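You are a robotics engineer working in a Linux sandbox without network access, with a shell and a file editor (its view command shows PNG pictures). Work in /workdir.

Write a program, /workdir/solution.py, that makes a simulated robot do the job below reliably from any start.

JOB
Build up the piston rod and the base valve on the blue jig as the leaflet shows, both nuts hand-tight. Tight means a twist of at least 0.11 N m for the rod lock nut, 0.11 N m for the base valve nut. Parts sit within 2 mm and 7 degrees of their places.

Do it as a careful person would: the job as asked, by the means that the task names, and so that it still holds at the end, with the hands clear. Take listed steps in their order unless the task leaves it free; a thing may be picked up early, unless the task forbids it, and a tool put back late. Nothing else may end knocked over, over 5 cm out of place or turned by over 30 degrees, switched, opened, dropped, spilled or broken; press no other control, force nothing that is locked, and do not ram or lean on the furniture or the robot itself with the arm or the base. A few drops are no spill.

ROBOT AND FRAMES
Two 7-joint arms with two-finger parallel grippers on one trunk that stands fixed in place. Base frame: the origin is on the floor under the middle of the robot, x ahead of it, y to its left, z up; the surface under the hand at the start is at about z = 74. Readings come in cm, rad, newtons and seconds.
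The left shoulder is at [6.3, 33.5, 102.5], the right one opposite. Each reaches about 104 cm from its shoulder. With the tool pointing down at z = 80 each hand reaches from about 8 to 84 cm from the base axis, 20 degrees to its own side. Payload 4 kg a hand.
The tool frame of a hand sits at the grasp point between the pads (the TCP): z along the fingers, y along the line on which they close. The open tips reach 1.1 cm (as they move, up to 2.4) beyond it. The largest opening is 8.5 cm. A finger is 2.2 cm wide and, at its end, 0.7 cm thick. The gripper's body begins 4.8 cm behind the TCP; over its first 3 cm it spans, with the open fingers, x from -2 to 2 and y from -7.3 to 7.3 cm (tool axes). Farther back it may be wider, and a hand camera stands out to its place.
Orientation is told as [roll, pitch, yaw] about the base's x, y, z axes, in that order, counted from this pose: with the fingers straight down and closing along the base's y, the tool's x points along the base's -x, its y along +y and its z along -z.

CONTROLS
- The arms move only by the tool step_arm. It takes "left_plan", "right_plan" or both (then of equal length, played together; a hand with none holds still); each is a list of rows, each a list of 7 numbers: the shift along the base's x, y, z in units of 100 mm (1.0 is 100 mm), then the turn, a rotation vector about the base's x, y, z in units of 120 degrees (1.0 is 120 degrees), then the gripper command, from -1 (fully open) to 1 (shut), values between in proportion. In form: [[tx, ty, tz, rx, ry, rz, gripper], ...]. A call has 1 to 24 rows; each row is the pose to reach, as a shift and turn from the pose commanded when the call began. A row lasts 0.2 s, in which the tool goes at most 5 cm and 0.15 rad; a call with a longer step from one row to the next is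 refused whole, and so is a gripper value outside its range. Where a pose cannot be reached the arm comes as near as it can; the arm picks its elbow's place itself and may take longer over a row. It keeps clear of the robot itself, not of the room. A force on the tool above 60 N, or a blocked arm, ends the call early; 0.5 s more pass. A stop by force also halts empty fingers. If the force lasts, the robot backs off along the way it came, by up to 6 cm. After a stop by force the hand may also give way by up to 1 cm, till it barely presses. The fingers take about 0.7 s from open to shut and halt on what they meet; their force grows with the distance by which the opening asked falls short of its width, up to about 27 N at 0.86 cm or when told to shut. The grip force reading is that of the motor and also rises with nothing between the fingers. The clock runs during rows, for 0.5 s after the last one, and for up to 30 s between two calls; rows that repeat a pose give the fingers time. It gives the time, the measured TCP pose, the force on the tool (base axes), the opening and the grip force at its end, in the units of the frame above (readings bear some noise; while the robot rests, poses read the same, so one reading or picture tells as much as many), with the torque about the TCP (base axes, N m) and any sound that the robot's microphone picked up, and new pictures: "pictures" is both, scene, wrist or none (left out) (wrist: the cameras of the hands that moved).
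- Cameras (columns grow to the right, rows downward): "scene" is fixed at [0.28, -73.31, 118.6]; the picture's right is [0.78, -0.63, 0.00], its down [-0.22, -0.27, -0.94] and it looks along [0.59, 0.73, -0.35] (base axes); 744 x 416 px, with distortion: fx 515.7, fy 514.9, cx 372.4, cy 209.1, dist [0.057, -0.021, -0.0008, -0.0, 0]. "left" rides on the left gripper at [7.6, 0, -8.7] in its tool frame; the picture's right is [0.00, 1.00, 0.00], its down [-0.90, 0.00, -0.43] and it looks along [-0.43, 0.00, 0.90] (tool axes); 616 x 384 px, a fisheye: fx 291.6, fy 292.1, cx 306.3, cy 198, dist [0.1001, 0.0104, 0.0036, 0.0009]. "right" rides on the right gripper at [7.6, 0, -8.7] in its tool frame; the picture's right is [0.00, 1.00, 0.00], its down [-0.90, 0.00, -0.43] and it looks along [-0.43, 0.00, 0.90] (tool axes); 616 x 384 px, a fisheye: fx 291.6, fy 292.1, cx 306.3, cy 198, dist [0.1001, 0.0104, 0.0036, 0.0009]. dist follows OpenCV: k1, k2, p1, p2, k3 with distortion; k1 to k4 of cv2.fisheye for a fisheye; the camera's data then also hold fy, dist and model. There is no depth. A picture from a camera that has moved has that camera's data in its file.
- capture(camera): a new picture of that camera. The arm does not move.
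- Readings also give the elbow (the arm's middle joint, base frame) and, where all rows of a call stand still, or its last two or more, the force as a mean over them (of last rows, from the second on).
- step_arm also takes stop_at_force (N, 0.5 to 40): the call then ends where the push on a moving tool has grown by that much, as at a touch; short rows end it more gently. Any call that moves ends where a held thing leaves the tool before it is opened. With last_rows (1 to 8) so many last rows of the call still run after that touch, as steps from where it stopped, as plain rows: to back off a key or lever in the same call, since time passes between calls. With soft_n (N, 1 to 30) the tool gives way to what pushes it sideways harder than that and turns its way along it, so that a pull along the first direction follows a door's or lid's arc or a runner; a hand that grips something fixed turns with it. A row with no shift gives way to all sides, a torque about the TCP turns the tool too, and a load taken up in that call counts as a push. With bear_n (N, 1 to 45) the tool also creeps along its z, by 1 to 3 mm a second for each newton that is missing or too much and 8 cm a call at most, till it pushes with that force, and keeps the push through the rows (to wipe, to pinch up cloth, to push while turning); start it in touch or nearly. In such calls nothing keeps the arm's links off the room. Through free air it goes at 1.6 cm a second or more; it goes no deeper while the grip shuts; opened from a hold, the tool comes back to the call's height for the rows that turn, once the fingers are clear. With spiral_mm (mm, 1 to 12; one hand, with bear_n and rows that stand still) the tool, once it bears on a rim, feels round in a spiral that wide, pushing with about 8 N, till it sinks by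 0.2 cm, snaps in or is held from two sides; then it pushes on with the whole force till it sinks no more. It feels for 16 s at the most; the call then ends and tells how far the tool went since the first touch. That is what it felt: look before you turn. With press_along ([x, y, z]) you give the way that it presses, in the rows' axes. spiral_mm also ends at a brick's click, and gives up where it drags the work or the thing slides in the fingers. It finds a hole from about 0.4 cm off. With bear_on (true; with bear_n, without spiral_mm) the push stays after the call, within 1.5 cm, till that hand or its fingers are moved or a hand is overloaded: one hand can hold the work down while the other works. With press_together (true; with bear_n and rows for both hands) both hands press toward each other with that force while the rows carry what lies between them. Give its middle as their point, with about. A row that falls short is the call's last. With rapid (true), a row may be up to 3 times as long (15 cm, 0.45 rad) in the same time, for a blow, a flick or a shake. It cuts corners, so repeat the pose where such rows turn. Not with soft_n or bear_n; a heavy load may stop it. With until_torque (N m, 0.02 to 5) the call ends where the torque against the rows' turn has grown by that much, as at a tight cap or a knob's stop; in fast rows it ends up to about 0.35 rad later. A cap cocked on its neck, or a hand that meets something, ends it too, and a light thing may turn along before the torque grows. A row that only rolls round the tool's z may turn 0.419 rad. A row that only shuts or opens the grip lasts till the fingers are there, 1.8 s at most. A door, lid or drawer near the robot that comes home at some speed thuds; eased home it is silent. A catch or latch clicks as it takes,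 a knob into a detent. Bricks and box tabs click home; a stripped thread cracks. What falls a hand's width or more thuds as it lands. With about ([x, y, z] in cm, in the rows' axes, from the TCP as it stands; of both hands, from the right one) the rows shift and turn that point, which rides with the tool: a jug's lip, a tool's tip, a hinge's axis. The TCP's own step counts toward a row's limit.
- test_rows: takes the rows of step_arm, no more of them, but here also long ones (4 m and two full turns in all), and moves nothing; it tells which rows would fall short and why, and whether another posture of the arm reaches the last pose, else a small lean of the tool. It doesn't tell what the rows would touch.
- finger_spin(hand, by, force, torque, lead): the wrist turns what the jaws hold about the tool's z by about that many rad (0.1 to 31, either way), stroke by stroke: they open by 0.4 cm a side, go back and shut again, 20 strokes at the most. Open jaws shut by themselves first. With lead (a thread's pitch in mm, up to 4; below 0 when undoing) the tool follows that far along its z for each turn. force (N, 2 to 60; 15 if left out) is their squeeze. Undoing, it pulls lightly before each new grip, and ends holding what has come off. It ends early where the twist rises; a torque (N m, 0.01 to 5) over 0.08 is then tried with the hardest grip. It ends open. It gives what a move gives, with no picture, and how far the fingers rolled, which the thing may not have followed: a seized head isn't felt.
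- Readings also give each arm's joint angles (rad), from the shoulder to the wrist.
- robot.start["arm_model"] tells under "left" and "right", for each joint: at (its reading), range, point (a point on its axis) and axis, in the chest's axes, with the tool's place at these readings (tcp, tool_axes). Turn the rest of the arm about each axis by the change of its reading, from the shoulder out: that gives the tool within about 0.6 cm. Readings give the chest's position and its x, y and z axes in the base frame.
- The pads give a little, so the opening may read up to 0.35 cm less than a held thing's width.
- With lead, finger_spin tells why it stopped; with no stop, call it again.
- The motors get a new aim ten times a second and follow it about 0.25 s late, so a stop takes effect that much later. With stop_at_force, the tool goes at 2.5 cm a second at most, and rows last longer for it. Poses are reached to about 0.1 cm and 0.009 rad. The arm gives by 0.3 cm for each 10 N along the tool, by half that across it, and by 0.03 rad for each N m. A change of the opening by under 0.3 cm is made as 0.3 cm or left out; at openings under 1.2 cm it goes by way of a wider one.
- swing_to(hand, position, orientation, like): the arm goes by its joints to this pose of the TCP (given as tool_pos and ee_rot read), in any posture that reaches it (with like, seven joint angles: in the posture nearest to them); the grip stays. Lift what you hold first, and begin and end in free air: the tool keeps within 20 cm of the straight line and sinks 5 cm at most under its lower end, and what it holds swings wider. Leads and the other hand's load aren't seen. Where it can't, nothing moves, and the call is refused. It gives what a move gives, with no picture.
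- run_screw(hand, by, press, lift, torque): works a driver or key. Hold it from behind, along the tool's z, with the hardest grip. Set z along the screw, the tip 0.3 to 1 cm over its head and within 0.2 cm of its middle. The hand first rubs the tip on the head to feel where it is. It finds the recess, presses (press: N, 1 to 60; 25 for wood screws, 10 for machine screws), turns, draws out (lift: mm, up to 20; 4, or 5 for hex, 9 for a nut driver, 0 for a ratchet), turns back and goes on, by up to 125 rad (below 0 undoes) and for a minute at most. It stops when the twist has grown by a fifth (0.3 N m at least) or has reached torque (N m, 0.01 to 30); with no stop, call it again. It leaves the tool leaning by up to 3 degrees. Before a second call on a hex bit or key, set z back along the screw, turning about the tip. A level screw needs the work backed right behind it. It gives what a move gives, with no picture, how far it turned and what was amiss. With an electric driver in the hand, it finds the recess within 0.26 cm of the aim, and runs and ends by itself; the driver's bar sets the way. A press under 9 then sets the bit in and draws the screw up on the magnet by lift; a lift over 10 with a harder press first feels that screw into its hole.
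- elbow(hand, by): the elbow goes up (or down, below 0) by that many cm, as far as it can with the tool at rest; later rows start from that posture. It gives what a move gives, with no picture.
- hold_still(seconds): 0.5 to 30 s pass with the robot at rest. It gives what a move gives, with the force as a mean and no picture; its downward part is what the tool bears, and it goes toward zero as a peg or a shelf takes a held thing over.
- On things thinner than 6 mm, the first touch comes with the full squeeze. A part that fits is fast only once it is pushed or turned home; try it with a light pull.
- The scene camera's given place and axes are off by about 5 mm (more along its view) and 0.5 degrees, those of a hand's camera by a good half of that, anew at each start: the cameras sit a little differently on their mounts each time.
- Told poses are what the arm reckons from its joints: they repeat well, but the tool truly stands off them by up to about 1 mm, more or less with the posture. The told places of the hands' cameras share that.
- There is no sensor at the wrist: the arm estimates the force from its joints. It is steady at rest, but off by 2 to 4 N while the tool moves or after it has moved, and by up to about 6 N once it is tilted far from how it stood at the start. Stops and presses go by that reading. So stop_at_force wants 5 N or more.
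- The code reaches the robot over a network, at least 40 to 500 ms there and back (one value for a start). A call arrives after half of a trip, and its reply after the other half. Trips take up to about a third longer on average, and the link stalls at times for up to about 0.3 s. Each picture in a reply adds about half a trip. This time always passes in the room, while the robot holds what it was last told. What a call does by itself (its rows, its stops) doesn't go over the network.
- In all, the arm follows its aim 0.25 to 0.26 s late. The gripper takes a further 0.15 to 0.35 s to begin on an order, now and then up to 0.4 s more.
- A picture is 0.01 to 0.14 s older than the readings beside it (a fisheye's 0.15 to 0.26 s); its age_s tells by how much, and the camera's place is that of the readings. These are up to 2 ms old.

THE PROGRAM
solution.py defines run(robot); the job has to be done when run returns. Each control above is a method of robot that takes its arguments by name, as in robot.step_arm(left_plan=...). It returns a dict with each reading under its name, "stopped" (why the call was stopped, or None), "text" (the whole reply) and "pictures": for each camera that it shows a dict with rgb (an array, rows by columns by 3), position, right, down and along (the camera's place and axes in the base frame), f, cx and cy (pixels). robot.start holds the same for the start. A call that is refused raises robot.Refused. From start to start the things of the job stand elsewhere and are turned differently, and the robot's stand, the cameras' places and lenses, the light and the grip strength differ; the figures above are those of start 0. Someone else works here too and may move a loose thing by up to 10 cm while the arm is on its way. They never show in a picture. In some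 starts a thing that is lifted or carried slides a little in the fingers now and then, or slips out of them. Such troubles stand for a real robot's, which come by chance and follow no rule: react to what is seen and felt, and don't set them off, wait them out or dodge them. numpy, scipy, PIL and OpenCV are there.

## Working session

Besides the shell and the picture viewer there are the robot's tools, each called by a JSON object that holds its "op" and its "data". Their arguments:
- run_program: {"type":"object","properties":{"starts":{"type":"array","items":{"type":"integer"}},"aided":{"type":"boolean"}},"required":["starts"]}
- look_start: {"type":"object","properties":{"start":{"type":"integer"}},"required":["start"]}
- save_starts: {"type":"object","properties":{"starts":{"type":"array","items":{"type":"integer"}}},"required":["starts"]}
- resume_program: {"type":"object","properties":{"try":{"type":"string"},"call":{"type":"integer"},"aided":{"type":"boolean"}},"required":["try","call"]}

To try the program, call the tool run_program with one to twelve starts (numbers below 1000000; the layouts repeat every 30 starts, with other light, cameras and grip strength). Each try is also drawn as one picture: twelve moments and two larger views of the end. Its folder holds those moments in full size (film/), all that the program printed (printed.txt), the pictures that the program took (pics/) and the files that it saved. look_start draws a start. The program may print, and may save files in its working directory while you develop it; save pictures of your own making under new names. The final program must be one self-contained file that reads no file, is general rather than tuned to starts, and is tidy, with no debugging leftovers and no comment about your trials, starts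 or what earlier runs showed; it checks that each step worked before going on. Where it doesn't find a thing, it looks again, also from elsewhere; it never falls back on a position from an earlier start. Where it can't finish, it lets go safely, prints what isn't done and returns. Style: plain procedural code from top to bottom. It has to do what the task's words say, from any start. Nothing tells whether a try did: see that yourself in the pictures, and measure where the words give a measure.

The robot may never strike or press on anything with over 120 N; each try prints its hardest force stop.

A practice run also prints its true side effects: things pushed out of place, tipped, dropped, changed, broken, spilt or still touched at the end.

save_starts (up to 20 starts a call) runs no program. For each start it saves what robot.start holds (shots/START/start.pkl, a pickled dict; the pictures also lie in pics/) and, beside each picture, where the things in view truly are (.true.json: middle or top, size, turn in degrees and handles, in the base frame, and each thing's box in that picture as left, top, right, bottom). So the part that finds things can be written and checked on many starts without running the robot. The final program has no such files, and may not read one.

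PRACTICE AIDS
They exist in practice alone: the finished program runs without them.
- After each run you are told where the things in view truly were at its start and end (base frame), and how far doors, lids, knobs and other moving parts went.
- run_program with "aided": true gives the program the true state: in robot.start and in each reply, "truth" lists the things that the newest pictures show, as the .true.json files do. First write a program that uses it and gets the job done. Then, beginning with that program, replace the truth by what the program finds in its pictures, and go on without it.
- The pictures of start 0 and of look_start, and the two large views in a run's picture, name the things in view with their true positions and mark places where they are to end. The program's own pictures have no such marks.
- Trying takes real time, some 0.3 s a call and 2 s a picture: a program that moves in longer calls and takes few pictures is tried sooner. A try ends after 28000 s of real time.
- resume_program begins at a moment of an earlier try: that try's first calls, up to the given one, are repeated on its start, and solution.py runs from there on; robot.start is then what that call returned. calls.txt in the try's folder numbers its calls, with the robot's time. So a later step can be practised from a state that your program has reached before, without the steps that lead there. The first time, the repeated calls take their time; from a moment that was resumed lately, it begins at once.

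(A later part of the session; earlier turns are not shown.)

```bash
cd /workdir/dev; cat p3_plan.py
```

```text
# ---------------------------------------------------------------- choosing poses

def finger_reach(width):
    return np.sqrt(5.749 ** 2 - (width / 2 - 0.57) ** 2) - 3.3


def grip_point(width, tilt):
    """Where a part's axis passes between the pads, level with their lowest corners, in the tool's frame."""
    ahead = 1.1 * max(1 - tilt / 38, 0) * heading(tilt)
    return np.array([ahead[0] - 1.1, 0.0, finger_reach(width) + ahead[1]])


def pose_for(xy, z, azimuth, tilt, width):
    """The pose that puts the grip point at this place."""
    return pose_with(grip_point(width, tilt), np.array([*xy, z]), azimuth, tilt)


def hand_spheres(width):
    """Spheres (x, y, z, radius in the tool's frame) that cover the fingers, gripper, camera and wrist."""
    tip, half = finger_reach(width), width / 2
    chains = [((0, 0, -9.5, 4.2), (0, 0, -31, 5.2), 8), ((-3.6, 0, -8.8, 2.2), (-3.6, 0, -10.2, 2.2), 2),
              ((4, 0, -12, 1.3), (8.3, 0, -10, 2.1), 4), ((6.8, -3.2, -15.3, 2.2), (6.8, 3.2, -15.3, 2.2), 4)]
    for side in (-1, 1):
        knuckle, joint = (0, side * (half + 1.1), tip - 4, 1.4), (0, side * 5.6, -6.3, 1.8)
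        chains += [((x, side * (half + 0.35), tip - 0.3, 0.45), knuckle, 7) for x in (-0.8, 0, 0.8)]
        chains += [(knuckle, joint, 6), (joint, (0, 0, -7, 2.5), 4)]
    return np.vstack([np.linspace(*chain) for chain in chains])


def block(xy, top, radius=0.0, half=(0.0, 0.0), angle=0.0):
    """A thing that stands on the bench, as an upright box with rounded corners."""
    return [*xy, *half, *heading(angle), radius, top]


def gaps(spheres, blocks):
    """The gap between each sphere (x, y, z, radius) and each block."""
    spheres, blocks = np.array(spheres)[:, None], np.array(blocks)
    dx, dy = spheres[..., 0] - blocks[:, 0], spheres[..., 1] - blocks[:, 1]
    along = np.abs(dx * blocks[:, 4] + dy * blocks[:, 5]) - blocks[:, 2]
    across = np.abs(dy * blocks[:, 4] - dx * blocks[:, 5]) - blocks[:, 3]
    aside = np.maximum(np.hypot(np.maximum(along, 0), np.maximum(across, 0)) - blocks[:, 6], 0)
    return np.hypot(aside, np.maximum(spheres[..., 2] - blocks[:, 7], 0)) - spheres[..., 3]


def clearance(hand, poses, width, blocks, load=0.0):
    """The least gap between the blocks and the hand, the forearm or a load of this radius, at any of these poses."""
    local, spheres = np.vstack([hand_spheres(width), [-0.5, 0, finger_reach(width) - 0.5, load]]), []
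    for pose in poses:
        axes = tool_axes(*pose[3:])
        spheres.append(np.c_[pose[:3] + local[:, :3] @ axes.T, local[:, 3]])
        spheres.append(np.linspace([*(pose[:3] - 31 * axes[:, 2]), 5.5], [*arm_posture(hand, pose)[2], 5.5], 7))
    return gaps(np.vstack(spheres), blocks).min()


def strain(hand, pose):
    """How awkward a pose is for the arm; infinite where it is out of reach."""
    joints, span, _ = arm_posture(hand, pose)
    if not 28 < span < 72.6 or abs(joints[5]) > 1.92 or abs(joints[6]) > 2.8 or abs(joints[0]) > 2:
        return np.inf
    return 0.3 * joints[6] ** 2 + 0.3 * joints[5] ** 2 + 0.02 * (max(span - 62, 0) ** 2 + max(38 - span, 0) ** 2)


def blocks_for(hand, but=None):
    """All that this hand has to keep clear of, without the post or the thing that it is going to and what that lies on."""
    (foot, low, high), goal = now.leaflet, getattr(but, "xy", np.zeros(2))
    levels = np.linspace(0.3, np.sqrt(LEAFLET_HEIGHT), 12) ** 2
    blocks = [block((foot + LEAFLET_LEAN * under + 10, (low + high) / 2), TABLE + top, 0, (10.3, (high - low) / 2 + 0.3))
              for under, top in zip(levels, levels[1:])]
    blocks += [block(plate[0], top, 0, np.divide(size, 2), plate[1]) for plate, size, top in
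               ((now.jig, JIG_SIZE, JIG_TOP), (now.board, BOARD_SIZE, BOARD_TOP)) if ground(goal) != top]
    blocks += [block(peg, PEG_TOP, 0.55) for peg in pegs() if np.linalg.norm(peg - goal) > 0.7]
    blocks += [block(screw[:2], SCREW_TOP + 0.2, 0.5) for screw in screws_of(now.jig)]
    blocks += [block(post_place("rod"), CLAMP_TOP, 0, (2.4, 2.4), now.jig[1]), block(rest_pose(hand)[:2] * [1, -1], 150, 9)]
    stacked = [("rod", POSTS["rod"][1], 0.6), ("nest", POSTS["nest"][1], 1.6)]
    stacked += [(post, TABLE + seat + PARTS[name].height, PARTS[name].size / 2) for name, post, seat in now.done]
    blocks += [block(post_place(post), top, radius) for post, top, radius in stacked
               if but not in list(POSTS) or POSTS[post][0] != POSTS[but][0]]
    for thing in now.things:
        size, height = PARTS[thing.name][:2]
        if thing.lean != 0:
            size, height = size + height, max(size, height)
        if thing is not but:
            blocks.append(block(thing.xy, thing.foot + height, size / 2))
    return blocks


def way_cost(hand, way, widths, blocks, least=CLEAR):
    """What speaks against a way whose stretches are gone with these openings; infinite where it is barred."""
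    cost = max(strain(hand, pose) for pose in way[1:])
    if not np.isfinite(cost + strain(hand, way[0])):
        return np.inf
    gap = min(clearance(hand, np.linspace(start, end, 4), width, blocks) for start, end, width in zip(way, way[1:], widths))
    return cost + 2 * max(2.2 - gap, 0) ** 2 if gap > least else np.inf


def above(xy, pose):
    """The pose that has the camera straight over this place, as high and turned as in the given pose."""
    return camera_over(*xy, pose[2] + (tool_axes(*pose[3:]) @ CAMERA_PLACE)[2], *pose[3:])


def lift_for(thing):
    """How far above a thing's foot the pads' corners can take it."""
    return max(PARTS[thing.name].lift, float(ground(thing.xy)) - thing.foot)


def way_to_bench(hand, thing, point, azimuth, tilt, plumb_view=False):
    """Entry, viewing pose, hover and grip that bring this point of the tool to a thing that stands upright."""
    grip, hover = (pose_with(point, np.array([*thing.xy, z]), azimuth, tilt) for z in (thing.foot + lift_for(thing), HOVER))
    viewing = above(thing.xy, hover) if plumb_view else hover
    return [entry_over(hand, viewing), viewing, hover, grip]


def way_between(hand, start, goal, width, load):
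    """A free way for a load that keeps low over the bench, with one corner at which it changes height; or None."""
    (low, high), blocks = sorted((start, goal), key=lambda pose: pose[2]), blocks_for(hand)
    corners = [low[:2]] + [high[:2] + away * heading(angle) for away in (6, 11, 17, 24) for angle in range(0, 360, 30)]
    corners.sort(key=lambda xy: 0.4 * np.linalg.norm(xy - low[:2]) + np.linalg.norm(xy - high[:2]))
    needed = np.clip(clearance(hand, [start, goal], width, blocks, load) - 0.1, 0.1, 1.2)
    for xy in corners:
        way = [np.r_[xy, start[2], high[3:]], np.r_[xy, goal[2], high[3:]], goal]
        poses = line_through([start, *way], 2, 5)
        if all(np.isfinite(strain(hand, pose)) for pose in poses) and clearance(hand, poses, width, blocks, load) > needed:
            return way
    return None


def release_height(step):
    """How low the pads' corners go before the part is let go."""
    part, top, seat = PARTS[step[0]], POSTS[step[1]][1], TABLE + step[2]
    return seat + part.lift if step[1] == "nest" else max(seat + max(part.lift, 0) + 0.25, top - 12)


def way_to_post(hand, step, xy, azimuth, tilt):
    """Entry, a pose short of the post, a pose over it, and the pose where the part is let go."""
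    part = PARTS[step[0]]
    over = pose_for(xy, POSTS[step[1]][1] + max(part.lift, 0) + 0.8, azimuth, tilt, part.width)
    short = shifted(over, *-6 * heading(azimuth), 0.5)
    return [entry_over(hand, short), short, over, pose_for(xy, release_height(step), azimuth, tilt, part.width)]


def post_cost(hand, step, azimuth, tilt, blocks):
    way = way_to_post(hand, step, post_place(step[1]), azimuth, tilt)
    if step[0].endswith("nut"):
        stroke = [np.r_[way[-1][:3], azimuth + turn, 0] for turn in range(-120, 61, 15)]
        spin = arm_posture(hand, way[-1])[0][6] + SIDE[hand] * np.radians([-60, 120])
        if np.abs(spin).max() > 2.75 or clearance(hand, stroke, 3, blocks) < 0.5:
            return np.inf
    return way_cost(hand, way, [PARTS[step[0]].width + 1.2] * 3, blocks)


def hands_for(step, tilt):
    """The hands that can do a step with this tilt."""
    return [hand for hand in SIDE if any(np.isfinite(post_cost(hand, step, azimuth, tilt, blocks_for(hand, step[1])))
                                         for azimuth in range(-90, 91, 10))]


def tilts_for(step):
    """Nuts are turned with the hand as upright as the reach allows; a long way down the rod needs a leaning hand."""
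    name, post, seat = step
    if name == "cone spring":
        return 0, 4, 7
    if not name.endswith("nut"):
        return (38, 33, 44, 50) if post == "rod" and TABLE + seat < SHOULDER else (38, 30, 46, 22)
    return [next((tilt for tilt in (0, 1.5, 3) if hands_for(step, tilt)), 4.5)]


def spares_for(thing):
    """By how much the jaws may be wider than the thing as they go down; the cone spring is wedged between them."""
    return (0,) if thing.name == "cone spring" and thing.lean == 0 else (0.9, 0.5)


def is_barred(thing, hand, azimuth, tilt):
    """Whether a grip like this one has failed before."""
    return any(hand == other and abs(wrap(azimuth - pose[3])) < 25 and abs(tilt - pose[4]) < 10 for other, pose in thing.barred)


def choose(things, tilts, step=None, least=CLEAR):
    """The best thing, hand, tilt and azimuths with which to take one of the things and to do the step, or None."""
    best, plan, azimuths, width = np.inf, None, np.arange(0, 360, 10), PARTS[things[0].name].width
    for tilt, hand in product(tilts, SIDE):
        blocks, asides = blocks_for(hand, step and step[1]), (0, -0.55, 0.55) if step is None and tilt == 0 else (0,)
        puts = np.array([post_cost(hand, step, wrap(now.jig[1] + 90 + a), tilt, blocks) if step else 0 for a in azimuths])
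        for thing, azimuth, spare, aside in product(things, azimuths, spares_for(things[0]), asides):
            hexagon = step is not None and thing.corner is not None
            if hexagon and tilt < 5 and azimuth % 60:
                continue
            fitting = np.where((azimuths - azimuth) % 60 == 0, puts, np.inf) if hexagon and tilt > 5 else puts
            cost = fitting.min() + 0.15 * abs(tilt - tilts[0]) + 0.3 * (hand != now.hand) + 4 * (spare < 0.9) + 8 * abs(aside)
            azimuth, point = wrap(azimuth + (thing.corner or 0)), grip_point(width, tilt) + [aside, 0, 0]
            if cost < best and not is_barred(thing, hand, azimuth, tilt):
                way = way_to_bench(hand, thing, point, azimuth, tilt, step is not None)
                cost += way_cost(hand, way, (width + 3, width + spare, width + spare), blocks_for(hand, thing), least)
                if cost < best:
                    best, plan = cost, SimpleNamespace(
                        thing=thing, hand=hand, way=way, take=azimuth, put=wrap(now.jig[1] + 90 + azimuths[fitting.argmin()]),
                        tilt=tilt, width=width, spare=spare, point=point, lift=lift_for(thing),
                        rest=max(lift_for(thing), 0.06), lie=(0, 0))
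    return plan


def choose_views(xy):
    """The hand and the poses from which this place is best seen from above and from all sides."""
    best, choice = np.inf, (None, [])
    for z, back, hand, azimuth in product((92, 100, 112), (0, 0.45), SIDE, range(-120, 121, 30)):
        blocks, shifts = blocks_for(hand), (z - TABLE) * np.array([heading(azimuth), heading(azimuth + 90)])
        if 0.8 * z + 8 * back >= best:
            continue
        poses = [camera_over(*xy + np.dot((ahead - back, aside), shifts), z, azimuth, min(tilt + 50 * back, 56))
                 for ahead, aside, tilt in ((0, 0, 15), (-0.75, 0, 52), (0, 0.7, 12), (0, -0.7, 12), (0.5, 0, -12))]
        costs = np.array([way_cost(hand, [entry_over(hand, poses[0]), poses[0], pose], (WIDE, WIDE), blocks) for pose in poses])
        cost = np.minimum(costs, 8).sum() + 0.8 * z + 8 * back
        if cost < best and np.isfinite(costs[0]):
            best, choice = cost, (hand, [pose for pose, cost in zip(poses, costs) if np.isfinite(cost)])
    return choice


def turns_for(thing):
    """Ways to turn a fallen thing, the cheapest first: cost, azimuth, width, how far up from the widest section it is
    taken, the tilts for taking it and for laying it down, its lean as it is let go, and how it then comes to lie."""
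    part, (base, _, top) = PARTS[thing.name], sections(thing.name)
    period, slack = 360 if thing.name in ONE_WAY else 180, 0.9 * np.degrees(np.arctan2(part.size / 2, bulk_height(thing.name))) - 8
    width, level = (top, 2.25) if thing.name == "valve bolt" else (part.size, 0)
    grips = [(thing.toward, thing.lean), (thing.toward + 180, -thing.lean)]
    if thing.lean % 180 == 0:
        grips = [(azimuth, lean) for azimuth in range(0, 360, 30) for lean in {thing.lean, -thing.lean}]
    turns, delay = set(), 6 * thing.moves
    for (azimuth, lean), first, most in product(grips, range(-52, 69, 8), (40, 52, 60, 68)):
        goals = [(0, 0, slack), (0, np.copysign(period, lean), slack), (24 + delay, lean, 1)]
        if abs(lean) > 125:
            goals.append((12 + delay, np.copysign(ON_SIDE.get(thing.name, 93), lean), 10))
        for cost, goal, allowed in goals:
            last = np.clip(first + lean - goal, 8 - most, 8 + most)
            left = lean - last + first
            if abs(left - goal) < allowed:
                cost += 4 * (abs(left - goal) / allowed) ** 2
                turns.add((cost, azimuth, width, level, first, last, left, (0, goal % period)))
        if abs(abs(lean) - 90) < 30:
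            turns.add((26 + delay, azimuth + 90, part.height, (part.height - base) / 2, first, first, abs(lean), (-90, lean)))
    return sorted(turns)


def headroom(point, width, tilt):
    """How high over the ground a point between the pads has to be for the pads' corners and the hand to stay above it."""
    body, (cos, sin) = hand_spheres(width)[:18], heading(tilt)
    corner = (finger_reach(width) - point[2]) * cos + point[0] * sin + 1.1 * abs(sin)
    return max(corner, (body[:, 3] + 0.5 + (body[:, 2] - point[2]) * cos - (body[:, 0] - point[0]) * sin).max())


def choose_turn(thing, best=np.inf, least=CLEAR):
    """The best way to take a thing however it lies, and to lay it down upright or else nearer to that; or None."""
    (size, height), plan, blocks = PARTS[thing.name][:2], None, {hand: blocks_for(hand, thing) for hand in SIDE}
    middle = resting(rims(thing.name, thing.toward, thing.lean), thing.xy)
    axis = circle(0, 1, thing.toward, thing.lean)[0]
    for (effort, azimuth, width, level, first, last, lean, lie), hand in product(turns_for(thing), SIDE):
        place = middle + level * axis
        if effort >= best or is_barred(thing, hand, azimuth, first):
            continue
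        if np.isinf(strain(hand, pose_for(place[:2], place[2], azimuth, first, width))):
            continue
        depth = level * heading(lean)[0] - rims(thing.name, 0, lean)[..., 2].min()
        for back, aside, spare in product((1, 0.5, 0.2), (0, -0.45, 0.45, -0.85, 0.85), (1.1, 0.6)):
            point = np.array([aside, 0, finger_reach(width) - back])
            rest = max(headroom(point, width, last), depth) + 0.1
            cost = effort + (2 + 4 * height / size) * (rest - depth) + abs(aside) + 0.2 / back + 3 * (spare < 1)
            if cost < best and headroom(point, width, first) < place[2] - ground(place) - 0.1:
                grip = pose_with(point, place, wrap(azimuth), first)
                way = [entry_over(hand, grip), shifted(grip, dz=5), grip]
                cost += way_cost(hand, way, [width + spare] * 2, blocks[hand], least)
                if cost < best:
                    best, plan = cost, SimpleNamespace(thing=thing, hand=hand, way=way, tilt=last, width=width,
                                                       spare=spare, point=point, lift=None, rest=rest, lie=lie)
    return plan


def choose_place(plan):
    """Where to lay the held part so that the work can go on from there: the thing as it will lie and the way to it, or None."""
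    hand, here, step = plan.hand, pose_of(plan.hand), now.todo[0]
    blocks, places = blocks_for(hand), level_grid((54, 0), (20, 52), 4, TABLE).reshape(-1, 3)
    room = gaps(np.c_[places, 0 * places[:, 0]], blocks + [block(plan.thing.xy, TABLE, 1)]).min(axis=1)
    stretch = {side: np.maximum(np.abs(np.linalg.norm(places[:, :2] - [6, 33 * SIDE[side]], axis=1) - 52) - 10, 0) for side in SIDE}
    fitters = hands_for(step, tilts_for(step)[0]) or [hand]
    costs = 0.12 * np.linalg.norm(places[:, :2] - here[:2], axis=1) - 2 * np.minimum(room, 9) + 99 * (room < 2.5)
    costs += stretch[hand] + np.min([stretch[side] for side in fitters], axis=0)
    fallback = None
    for place in places[np.argsort(costs)[:40]]:
        downs = [pose_with(plan.point, place + [0, 0, plan.rest], wrap(here[3] + turn), plan.tilt) for turn in range(-160, 181, 20)]
        ways = [[entry_over(hand, down), shifted(down, dz=5), down] for down in downs]
        efforts = np.array([way_cost(hand, way, [plan.width + 1.2] * 2, blocks) + abs(wrap(way[2][3] - here[3])) / 30 for way in ways])
        for index in np.argsort(efforts)[:min(np.isfinite(efforts).sum(), 6 if plan.lie[1] else 1)]:
            thing = new_thing(plan.thing.name, place[:2], TABLE, 0)
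            thing.toward, thing.lean = leaning(downs[index][3] + plan.lie[0], plan.lie[1])
            if choose([thing], tilts_for(step), step) if thing.lean == 0 else choose_turn(thing, 12 + 12 * (thing.lean > 135)):
                return thing, ways[index]
            fallback = fallback or (thing, ways[index])
    return fallback
```

```bash
cd /workdir/dev; cat p4_job.py
```

```text
# ---------------------------------------------------------------- taking stock

def survey(shift=0):
    """Pictures of the whole bench from above, from the same places as at first unless a shift is given."""
    shift, views, now.surveyed_for = now.vantage + shift, [], now.todo[0]
    for hand, side in SIDE.items():
        poses = [camera_over(x + shift, side * (y + shift), 117, 0, tilt) for x, y, tilt in
                 ((34, 38, 15), (55, 38, 18), (76, 38, 32), (76, 12, 32), (55, 12, 18), (34, 12, 15))]
        travel(hand, poses[0])
        for pose in poses:
            move(hand, pose, width=WIDE)
            views.append(look(hand))
    return views


def bench_map(views):
    grid = level_grid((62, 0), (42, 70), CELL, TABLE + 0.6)
    return (*fused(views, grid, post_columns() if now.jig else ()), grid)


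def calibrate():
    """Finds the hand cameras' mounts and the jig's exact place from several views of the jig; tells whether that worked."""
    views, middle = [], now.jig[0]
    for extra in (0, 4, 8):
        for hand in ("right", "left"):
            ahead = np.degrees(np.arctan2(middle[1] - 33 * SIDE[hand], middle[0] - 6))
            poses = [camera_over(*middle - (back + extra) * heading(ahead + turn), z, ahead + turn, tilt + 2 * extra)
                     for back, z, turn, tilt in JIG_VIEWS]
            travel(hand, entry_over(hand, poses[0]))
            views += [look(hand) for pose in poses if np.isfinite(strain(hand, pose)) and move(hand, pose, width=WIDE)]
        fit = fit_mounts(views)
        if fit is not None:
            now.mounts, now.jig = fit
            return True
    return False


def new_thing(name, xy, foot, lean):
    """A loose part; its lean is 0 when it stands upright, and None while that is not known."""
    return SimpleNamespace(name=name, xy=xy, foot=foot, lean=lean, toward=0.0, corner=None, barred=[],
                           inspected=False, moves=0)


def forget(thing):
    now.things = [other for other in now.things if other is not thing]


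def rule_out(thing):
    now.not_there.append((thing.name, thing.xy))
    forget(thing)


def times_missed(name, xy):
    return sum(name == other and np.linalg.norm(xy - place) < 1.5 for other, place in now.not_there)


def named(name):
    return [thing for thing in now.things if thing.name == name]


def known_as(name, xy, foot):
    """The thing of this name that was at this place before, or None."""
    return next((thing for thing in named(name) if np.linalg.norm(thing.xy - xy) < 0.9
                 and (thing.foot == PEG_SEAT) == (foot == PEG_SEAT)), None)


def unlikeness(name, xy, foot, looks):
    """What speaks against a spot being this part; a fallen one may look quite other, and a place searched in vain comes last."""
    cost, misses = np.nansum(((looks - PARTS[name].spot) / [0.13, 0.07, 0.07, 0.17, 0.1]) ** 2), times_missed(name, xy)
    if foot == PEG_SEAT:
        return cost + 99 * (PARTS[name].lift > 0) + 12 * misses - 8 * (known_as(name, xy, foot) is not None)
    patch = np.isnan(looks[0])
    cost = min(cost + 6 * (PARTS[name].lift < 0) + 12 * patch, 18 + 4 * patch + np.log1p(cost))
    return min(cost + 12 * misses, 27 + 2 * misses + cost / 50) - 8 * (known_as(name, xy, foot) is not None)


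def take_stock(views):
    """Finds the leaflet and the disc board, and tells apart the parts that are still to be fitted."""
    views = [mounted(view, now.mounts) for view in views]
    tone, seen, grid = bench_map(views)
    bench, first = bare_bench(tone, seen), now.first_map is None
    now.leaflet = now.leaflet or find_leaflet(bench, grid)
    now.board = find_plate(bare_board(tone, seen), grid, BOARD_SIZE) or now.board
    if now.board is None or now.leaflet is None:
        return False
    now.first_map = tone if first else now.first_map
    spots = [(xy, TABLE, looks) for xy, looks in small_things(tone, seen, bench, grid)]
    spots += [(xy, float(ground(xy)), np.r_[np.nan, tones, np.nan]) for xy, tones in new_patches(tone, seen, bench, grid)
              if all(np.linalg.norm(xy - other) > looks[0] + 0.5 for other, _, looks in spots)]
    spots += [(peg, PEG_SEAT, np.r_[np.nan, peg_tones(views, peg), np.nan]) for peg in pegs()
              if all(np.linalg.norm(peg - xy) > 1.5 for xy in now.bare_pegs)]
    names = [step[0] for step in now.todo]
    costs = np.array([[unlikeness(name, *spot) for name in names] for spot in spots]).reshape(-1, len(names))
    found = [(names[j], *spots[i][:2]) for i, j in zip(*optimize.linear_sum_assignment(np.minimum(costs, 30))) if costs[i, j] < 30]
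    now.things = [known_as(name, xy, foot) or new_thing(name, xy, foot, 0 if first or foot == PEG_SEAT else None)
                  for name, xy, foot in found]
    return True


def get_bearings():
    for now.vantage in (0, -4, 3):
        views, now.jig = survey(), None
        tone, _, grid = bench_map(views)
        now.jig = find_jig(tone, grid)
        if now.jig is not None and calibrate() and take_stock(views):
            return True
    return False


def sight(hand, step, azimuth, tilt):
    """Where the top of the step's post is for this hand, as seen from straight above in its working posture."""
    _, top, radii = POSTS[step[1]]
    key = hand, step[1], round(azimuth / 10), tilt
    if key not in now.sighted:
        xy = post_place(step[1])
        pose = pose_for(xy, top + 2.3, azimuth, tilt, 2)
        arrived = travel(hand, entry_over(hand, above(xy, pose)))
        for _ in range(4):
            if not (arrived and move(hand, above(xy, pose), width=5, hold=2)):
                return xy
            xy, before = round_centre(look(hand), [*xy, top], *radii, 0.12)[:2], xy
            if np.linalg.norm(xy - before) < 0.035:
                break
        now.sighted[key] = xy
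    return now.sighted[key]


def inspect(thing):
    """Looks at a thing from close by and from several sides to tell how it lies; forgets it if it is not there."""
    (hand, poses), name, views = choose_views(thing.xy), thing.name, []
    if poses and len(thing.barred) < 4 and travel(hand, entry_over(hand, poses[0])):
        views = [look(hand) for pose in poses if move(hand, poses[0], pose, width=WIDE, hold=1)]
        move(hand, poses[0], entry_over(hand, poses[0]))
    columns = [(other.xy, PARTS[other.name].size / 2 + 0.1, other.foot + PARTS[other.name].height)
               for other in now.things if other.lean == 0 and np.linalg.norm(other.xy - thing.xy) > 1]
    least = 0.42 if times_missed(name, thing.xy) or ground(thing.xy) == BOARD_TOP else 0.54
    lie = fit_outline(views, name, thing.xy, columns + post_columns(), least) if views else None
    if lie is None:
        rule_out(thing)
        return
    xy, toward, lean = lie
    shift = np.linalg.norm(xy - thing.xy)
    if thing.foot == PEG_SEAT and shift < 1.3:
        thing.lean, thing.inspected = 0, True
        return
    if lean > (135 if name in MARKS else 180 if name in ONE_WAY else 90):
        toward, lean = toward + 180, 180 - lean
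    if lean < 15 or lean > 165:
        lean = 0 if lean < 15 and (name not in MARKS or shows_mark(views, name, xy)) else 180
    if shift > 0.5:
        thing.barred = []
    thing.xy, thing.foot, thing.corner, thing.inspected = xy, float(ground(xy)), None, True
    thing.toward, thing.lean = toward, lean if shift < 4 else None


# ---------------------------------------------------------------- taking a part

def place_in_hand(plan, view):
    """Where the held part's axis and foot belong."""
    place = view["tcp"] + view["tool"] @ plan.point
    return place[:2], place[2] - plan.lift


def holds(plan):
    """Whether the part is between the fingers; the cone spring's light grip tells nothing, so its purple is looked for."""
    if plan.thing.name == "cone spring" and plan.thing.lean == 0:
        view = look(plan.hand)
        xy, foot = place_in_hand(plan, view)
        return (rings(view, [*xy, foot + 0.6], (0.6, 0.7, 0.8, 0.9, 1.0))[..., :2] > 0.4).all(axis=-1).mean() > 0.4
    return max(plan.width - 0.75, 0.12) < opening(plan.hand) < plan.width + 0.45


def strangers_near(view, thing):
    grid = level_grid(thing.xy, (12, 12), CELL, TABLE + 0.6)
    tone, seen = sample(view, grid, post_columns())
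    places = [xy for xy, _ in small_things(tone, seen, bare_bench(tone, seen), grid) if np.linalg.norm(xy - thing.xy) < 7]
    return any(min(np.linalg.norm(xy - known.xy) for known in now.things) > 1.5 for xy in places)


def wedge(hand, grip):
    """Slides the pads down the cone spring's flanks till they bear lightly, as a squeeze would shoot it out."""
    free = opening(hand)
    for height in np.arange(0.35, -0.18, -0.05):
        lower(hand, shifted(grip, dz=height), 0.2, 12)
        if now.reply[hand + "_finger_force"] >= 1.2 or opening(hand) > free + 0.07:
            return


def grasp(plan, hover, grip):
    """Goes down over the thing, takes it between the fingers and lifts it; tells whether it came along."""
    hand, thing, width = plan.hand, plan.thing, plan.width
    cone, thin = thing.name == "cone spring" and thing.lean == 0, plan.lift == 0
    if move(hand, hover, width=width + plan.spare, hold=4) and lower(hand, shifted(grip, dz=0.6), 0.4, 9):
        if cone:
            wedge(hand, grip)
        else:
            if thin:
                lower(hand, shifted(grip, dz=-0.4), 0.05, 5)
            elif not lower(hand, grip, 0.15, 9):
                move(hand, shifted(pose_of(hand), dz=0.1))
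            jaws(hand, max(width - 1, 0))
            if not holds(plan):
                jaws(hand, width + plan.spare)
        move(hand, shifted(grip, dz=2), step=0.3)
    move(hand, hover, step=1.5)
    if holds(plan):
        forget(thing)
        now.bare_pegs += [thing.xy] * (thing.foot == PEG_SEAT)
        return True
    thing.lean = None
    thing.barred.append((hand, grip))
    return False


def take(plan):
    """Makes sure of the planned thing from close by and lifts it; where it is not as planned, notes that instead."""
    thing, hand, (entry, viewing) = plan.thing, plan.hand, plan.way[:2]
    if not (travel(hand, entry) and move(hand, viewing, width=plan.width + 3, hold=1)):
        thing.barred.append((hand, viewing))
        return False
    view, crowded = look(hand), False
    xy = thing.xy + offset_of(view, thing.name, thing.xy, thing.foot, 0.84)
    shift, thing.xy = np.linalg.norm(xy - thing.xy), xy
    if not thing.inspected and face_share(view, thing.name, xy, thing.foot) < 0.7:
        thing.lean = None
    elif now.surveyed_for is not now.todo[0] and strangers_near(view, thing):
        crowded = True
    elif thing.name.endswith(("nut", "bolt")) and thing.corner is None:
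        thing.corner = corner_heading(view, [*xy, thing.foot + 0.7], 0.92)
    elif shift < 0.6 and grasp(plan, *way_to_bench(hand, thing, plan.point, plan.take, plan.tilt)[2:]):
        return True
    move(hand, viewing, entry)
    if crowded:
        take_stock(survey())
    return False


def carry(plan, goal):
    """Takes the held part to a pose, low over the bench where such a way is free; tells whether the hand got there."""
    hand = plan.hand
    way = way_between(hand, pose_of(hand), goal, plan.width, PARTS[plan.thing.name].size / 2)
    if way is not None and move(hand, *way, step=3, hold=1):
        return True
    return holds(plan) and travel(hand, entry_over(hand, goal)) and move(hand, goal, step=3, hold=1)


def set_down(plan):
    """Lays the held part on a free place of the bench, or back where it was if there is none."""
    hand, back = plan.hand, (plan.thing, [plan.way[0], *plan.way[-2:]])
    thing, (entry, hover, down) = choose_place(plan) or back
    carry(plan, hover)
    if not holds(plan):
        take_stock(survey())
        return
    if lower(hand, shifted(down, dz=1), 0.4, 9):
        lower(hand, down, 0.1, 6)
    jaws(hand, plan.width + 1.2)
    move(hand, hover, entry, step=2)
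    thing.lean, thing.moves = None if plan.lift is None else 0, plan.thing.moves + 1
    now.things.append(thing)
    now.surveyed_for = None


def turn_over(thing):
    """Tries to lay a thing, however it lies, upright on a free place."""
    plan = choose_turn(thing) or choose_turn(thing, least=TIGHT)
    if plan is None:
        rule_out(thing)
    elif not travel(plan.hand, plan.way[0]):
        thing.barred.append((plan.hand, plan.way[0]))
    elif grasp(plan, *plan.way[1:]):
        set_down(plan)


def stand_up(name):
    """Sees to it that a part of this name is known to stand upright; tells whether that came about."""
    shifts = [0, 0, -4, 0, 3, 0, -4, 0, 3]
    for _ in range(32):
        things = named(name)
        if any(thing.lean == 0 for thing in things):
            return True
        if not things and not shifts:
            break
        if not things:
            take_stock(survey(shifts.pop(0)))
        elif things[0].lean is None:
            inspect(things[0])
        else:
            turn_over(things[0])
    return False


# ---------------------------------------------------------------- fitting a part

def offset_in_hand(plan):
    """How far the held part's middle lies from its place between the pads."""
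    view, name = look(plan.hand), plan.thing.name
    return offset_of(view, name, *place_in_hand(plan, view), 0 if name == "valve bolt" else 0.6)


def held_at(plan, foot, shift=0.0, twist=0.0):
    """The pose that has the held part on its post's axis, with its foot at this height."""
    return pose_for(plan.post + shift, foot + plan.lift, plan.put + twist, plan.tilt, plan.width)


def ease_past(plan, ledge, lowest, hexagon):
    """Lowers the held part slowly past a ledge; where it catches, lifts it and tries a little to the side."""
    end = max(ledge - 0.7, lowest)
    for count, (radius, angle) in enumerate(NUDGES):
        shift, twist = radius * heading(plan.put + angle), hexagon * (0, 5, -5)[count % 3]
        move(plan.hand, at_height(pose_of(plan.hand), held_at(plan, ledge + 0.35)[2]), held_at(plan, ledge + 0.35, shift, twist))
        lower(plan.hand, held_at(plan, end, shift, twist), 0.08, 7)
        if pose_of(plan.hand)[2] < held_at(plan, end)[2] + 0.2:
            plan.post, plan.put = plan.post + shift, plan.put + twist
            return True
    return False


def thread_on(plan, step):
    """Slides the held part down its post, with care at the tip and at the rod's shoulder; tells whether it got to its seat."""
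    lowest = release_height(step) - plan.lift
    for ledge in [POSTS[step[1]][1]] + [SHOULDER] * (step[1] == "rod" and lowest < SHOULDER):
        lower(plan.hand, held_at(plan, ledge + 0.35), 0.45, 10)
        if not ease_past(plan, ledge, lowest, step[1] == "nest"):
            return False
    for force in (10, 10, 16):
        lower(plan.hand, held_at(plan, lowest), 0.4, force)
        if pose_of(plan.hand)[2] < held_at(plan, lowest)[2] + 0.4:
            return True
    return False


def run_down(hand, start, way):
    """Turns the nut stroke by stroke; it is tight when, at the end of its way, it forces the shut jaws apart (0.2 N m or more)."""
    sunk = 0.0
    for _ in range(32):
        jaws(hand, 0)
        if opening(hand) < NUT_FLATS - 0.3:
            return False
        free = opening(hand) < NUT_FLATS + 0.1
        move(hand, shifted(start, dz=-sunk - PITCH / 3))
        for _ in range(3):
            roll(hand, -40)
            if free and opening(hand) > NUT_FLATS + 0.1 and sunk > way - 0.35:
                return True
        sunk = min(sunk + PITCH / 3, way + 0.1)
        jaws(hand, NUT_FLATS + 1)
        roll(hand, wrap(start[3] - pose_of(hand)[3]))
    return False


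def screw_on(plan, step):
    """Sets the held nut on the thread, or takes it up there if it has slipped, and runs it down; tells whether it came tight."""
    hand, top = plan.hand, POSTS[step[1]][1]
    move(hand, held_at(plan, top + 0.4))
    touched = holds(plan) and not lower(hand, held_at(plan, top - 0.55), 0.05, 5)
    if not holds(plan):
        jaws(hand, NUT_FLATS + 1)
        lower(hand, held_at(plan, top), 0.1, 7)
    elif not touched or pose_of(hand)[2] > held_at(plan, top + 0.3)[2]:
        return False
    return run_down(hand, at_height(held_at(plan, top), pose_of(hand)[2]), top - TABLE - step[2])


def is_gone(name):
    """Whether a new search of the bench shows fewer parts of this name than were still to be fitted."""
    take_stock(survey())
    for thing in named(name):
        if thing.lean is None:
            inspect(thing)
    return len(named(name)) < sum(step[0] == name for step in now.todo)


def put_on(plan, step):
    """Carries the held part to its post and fits it; tells whether it is in its place."""
    hand, name, axis = plan.hand, plan.thing.name, plan.post
    entry, short, over, _ = way_to_post(hand, step, axis, plan.put, plan.tilt)
    arrived = carry(plan, short)
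    if not holds(plan):
        take_stock(survey())
        return False
    offset = offset_in_hand(plan)
    if not arrived or np.linalg.norm(offset) > 0.55:
        set_down(plan)
        return False
    plan.post = axis - offset
    move(hand, at_height(held_at(plan, TABLE), over[2]), step=1.5, hold=1)
    done = screw_on(plan, step) if name.endswith("nut") else thread_on(plan, step)
    held = name.endswith("nut") and done or holds(plan)
    if held and not done:
        move(hand, over, step=0.5)
        move(hand, short)
        set_down(plan)
        return False
    jaws(hand, plan.width + 1.2)
    clear = shifted(over, dz=0.5) if plan.tilt < 15 else shifted(pose_of(hand), dz=0.3)
    move(hand, clear, shifted(clear, *-6 * heading(plan.put), 0.5), step=1.5)
    seen = face_share(look(hand), name, axis, TABLE + step[2], glare=1.4) > 0.25
    move(hand, short, entry)
    if held and seen:
        return True
    return is_gone(name) and (held or seen and not name.endswith("nut"))


def fit(step):
    """Does one step of the leaflet; a part that no hand can take as the step needs is first moved to where one can."""
    tilts = (0, 7, 38) if step[0] == "cone spring" else (38, 30, 46, 22, 54, 14, 7, 0)
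    for _ in range(20):
        if not stand_up(step[0]):
            return False
        things = [thing for thing in named(step[0]) if thing.lean == 0]
        direct = choose(things, tilts_for(step), step)
        plan = direct or choose(things, tilts) or choose(things, tilts, least=TIGHT)
        if plan is None:
            turn_over(things[0])
            continue
        now.hand, plan.post = plan.hand, direct and sight(plan.hand, step, plan.put, plan.tilt)
        if take(plan):
            if not direct:
                set_down(plan)
            elif put_on(plan, step):
                return True
            elif step[0] == "valve body" and not secure_bolt():
                break
    return False


def secure_bolt():
    """Fits the bolt again if it has been knocked out of its nest; tells whether it is in there."""
    now.todo.insert(0, now.done.pop())
    if not (is_gone("valve bolt") or fit(now.todo[0])):
        return False
    now.done.append(now.todo.pop(0))
    return True


def run(robot):
    now.robot, now.hand, now.aim = robot, None, {}
    for hand in SIDE:
        note(hand, robot.start)
    now.grip, now.mounts = {hand: -1.0 for hand in SIDE}, {hand: np.zeros(6) for hand in SIDE}
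    now.todo, now.done, now.things, now.not_there, now.bare_pegs = list(STEPS), [], [], [], []
    now.jig, now.leaflet, now.board, now.first_map, now.sighted = None, None, None, None, {}
    if get_bearings():
        while now.todo and fit(now.todo[0]):
            now.done.append(now.todo.pop(0))
    for hand in SIDE:
        park(hand)
    print("Not fitted: " + ", ".join(step[0] for step in now.todo) if now.todo else "All parts are fitted and both nuts are tight.")
```

```bash
cd /workdir/dev; cat p[0-9]_*.py | awk '{ if (length($0) > 120) c++ ; if (length($0)>125) d++ } END {print c, d}'; for f in p[0-9]_*.py; do awk -v f=$f 'length($0) > 120 {print f":"NR": "length($0)}' $f; done | tr '\n' ' '; cat ed.py; python -m pyflakes --version; python -m pycodestyle --version
```

```text
45 25
p1_core.py:32: 134 p1_core.py:211: 134 p1_core.py:222: 121 p2_see.py:62: 126 p2_see.py:152: 126 p2_see.py:153: 122 p2_see.py:165: 134 p2_see.py:275: 124 p2_see.py:302: 123 p2_see.py:310: 121 p2_see.py:313: 123 p2_see.py:328: 130 p2_see.py:340: 126 p2_see.py:345: 122 p2_see.py:362: 125 p3_plan.py:65: 123 p3_plan.py:68: 121 p3_plan.py:74: 124 p3_plan.py:93: 124 p3_plan.py:109: 124 p3_plan.py:123: 123 p3_plan.py:175: 128 p3_plan.py:183: 122 p3_plan.py:189: 126 p3_plan.py:196: 126 p3_plan.py:211: 128 p3_plan.py:222: 131 p3_plan.py:239: 126 p3_plan.py:244: 122 p3_plan.py:277: 128 p3_plan.py:281: 132 p3_plan.py:287: 132 p3_plan.py:289: 135 p3_plan.py:293: 127 p4_job.py:24: 124 p4_job.py:70: 129 p4_job.py:90: 121 p4_job.py:96: 131 p4_job.py:167: 123 p4_job.py:178: 122 p4_job.py:313: 129 p4_job.py:322: 127 p4_job.py:336: 131 p4_job.py:355: 129 p4_job.py:451: 132 def sub(f,*pairs):
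    s=open(f).read()
    for a,b in zip(pairs[::2],pairs[1::2]):
        assert s.count(a)==1,(s.count(a),a[:80])
        s=s.replace(a,b)
    open(f,'w').write(s)
def fn(f,name,text):
    import re
    s=open(f).read(); m=re.search(r'^def %s\(.*?(?=^def |^# -----|\Z)'%name,s,re.S|re.M); assert m,name
    tail='\n\n\n' if m.end()<len(s) else '\n'
    s=s[:m.start()]+(text.strip('\n')+tail if text else '')+s[m.end():]; open(f,'w').write(s)
python3.13: No module named pyflakes
python3.13: No module named pycodestyle
```

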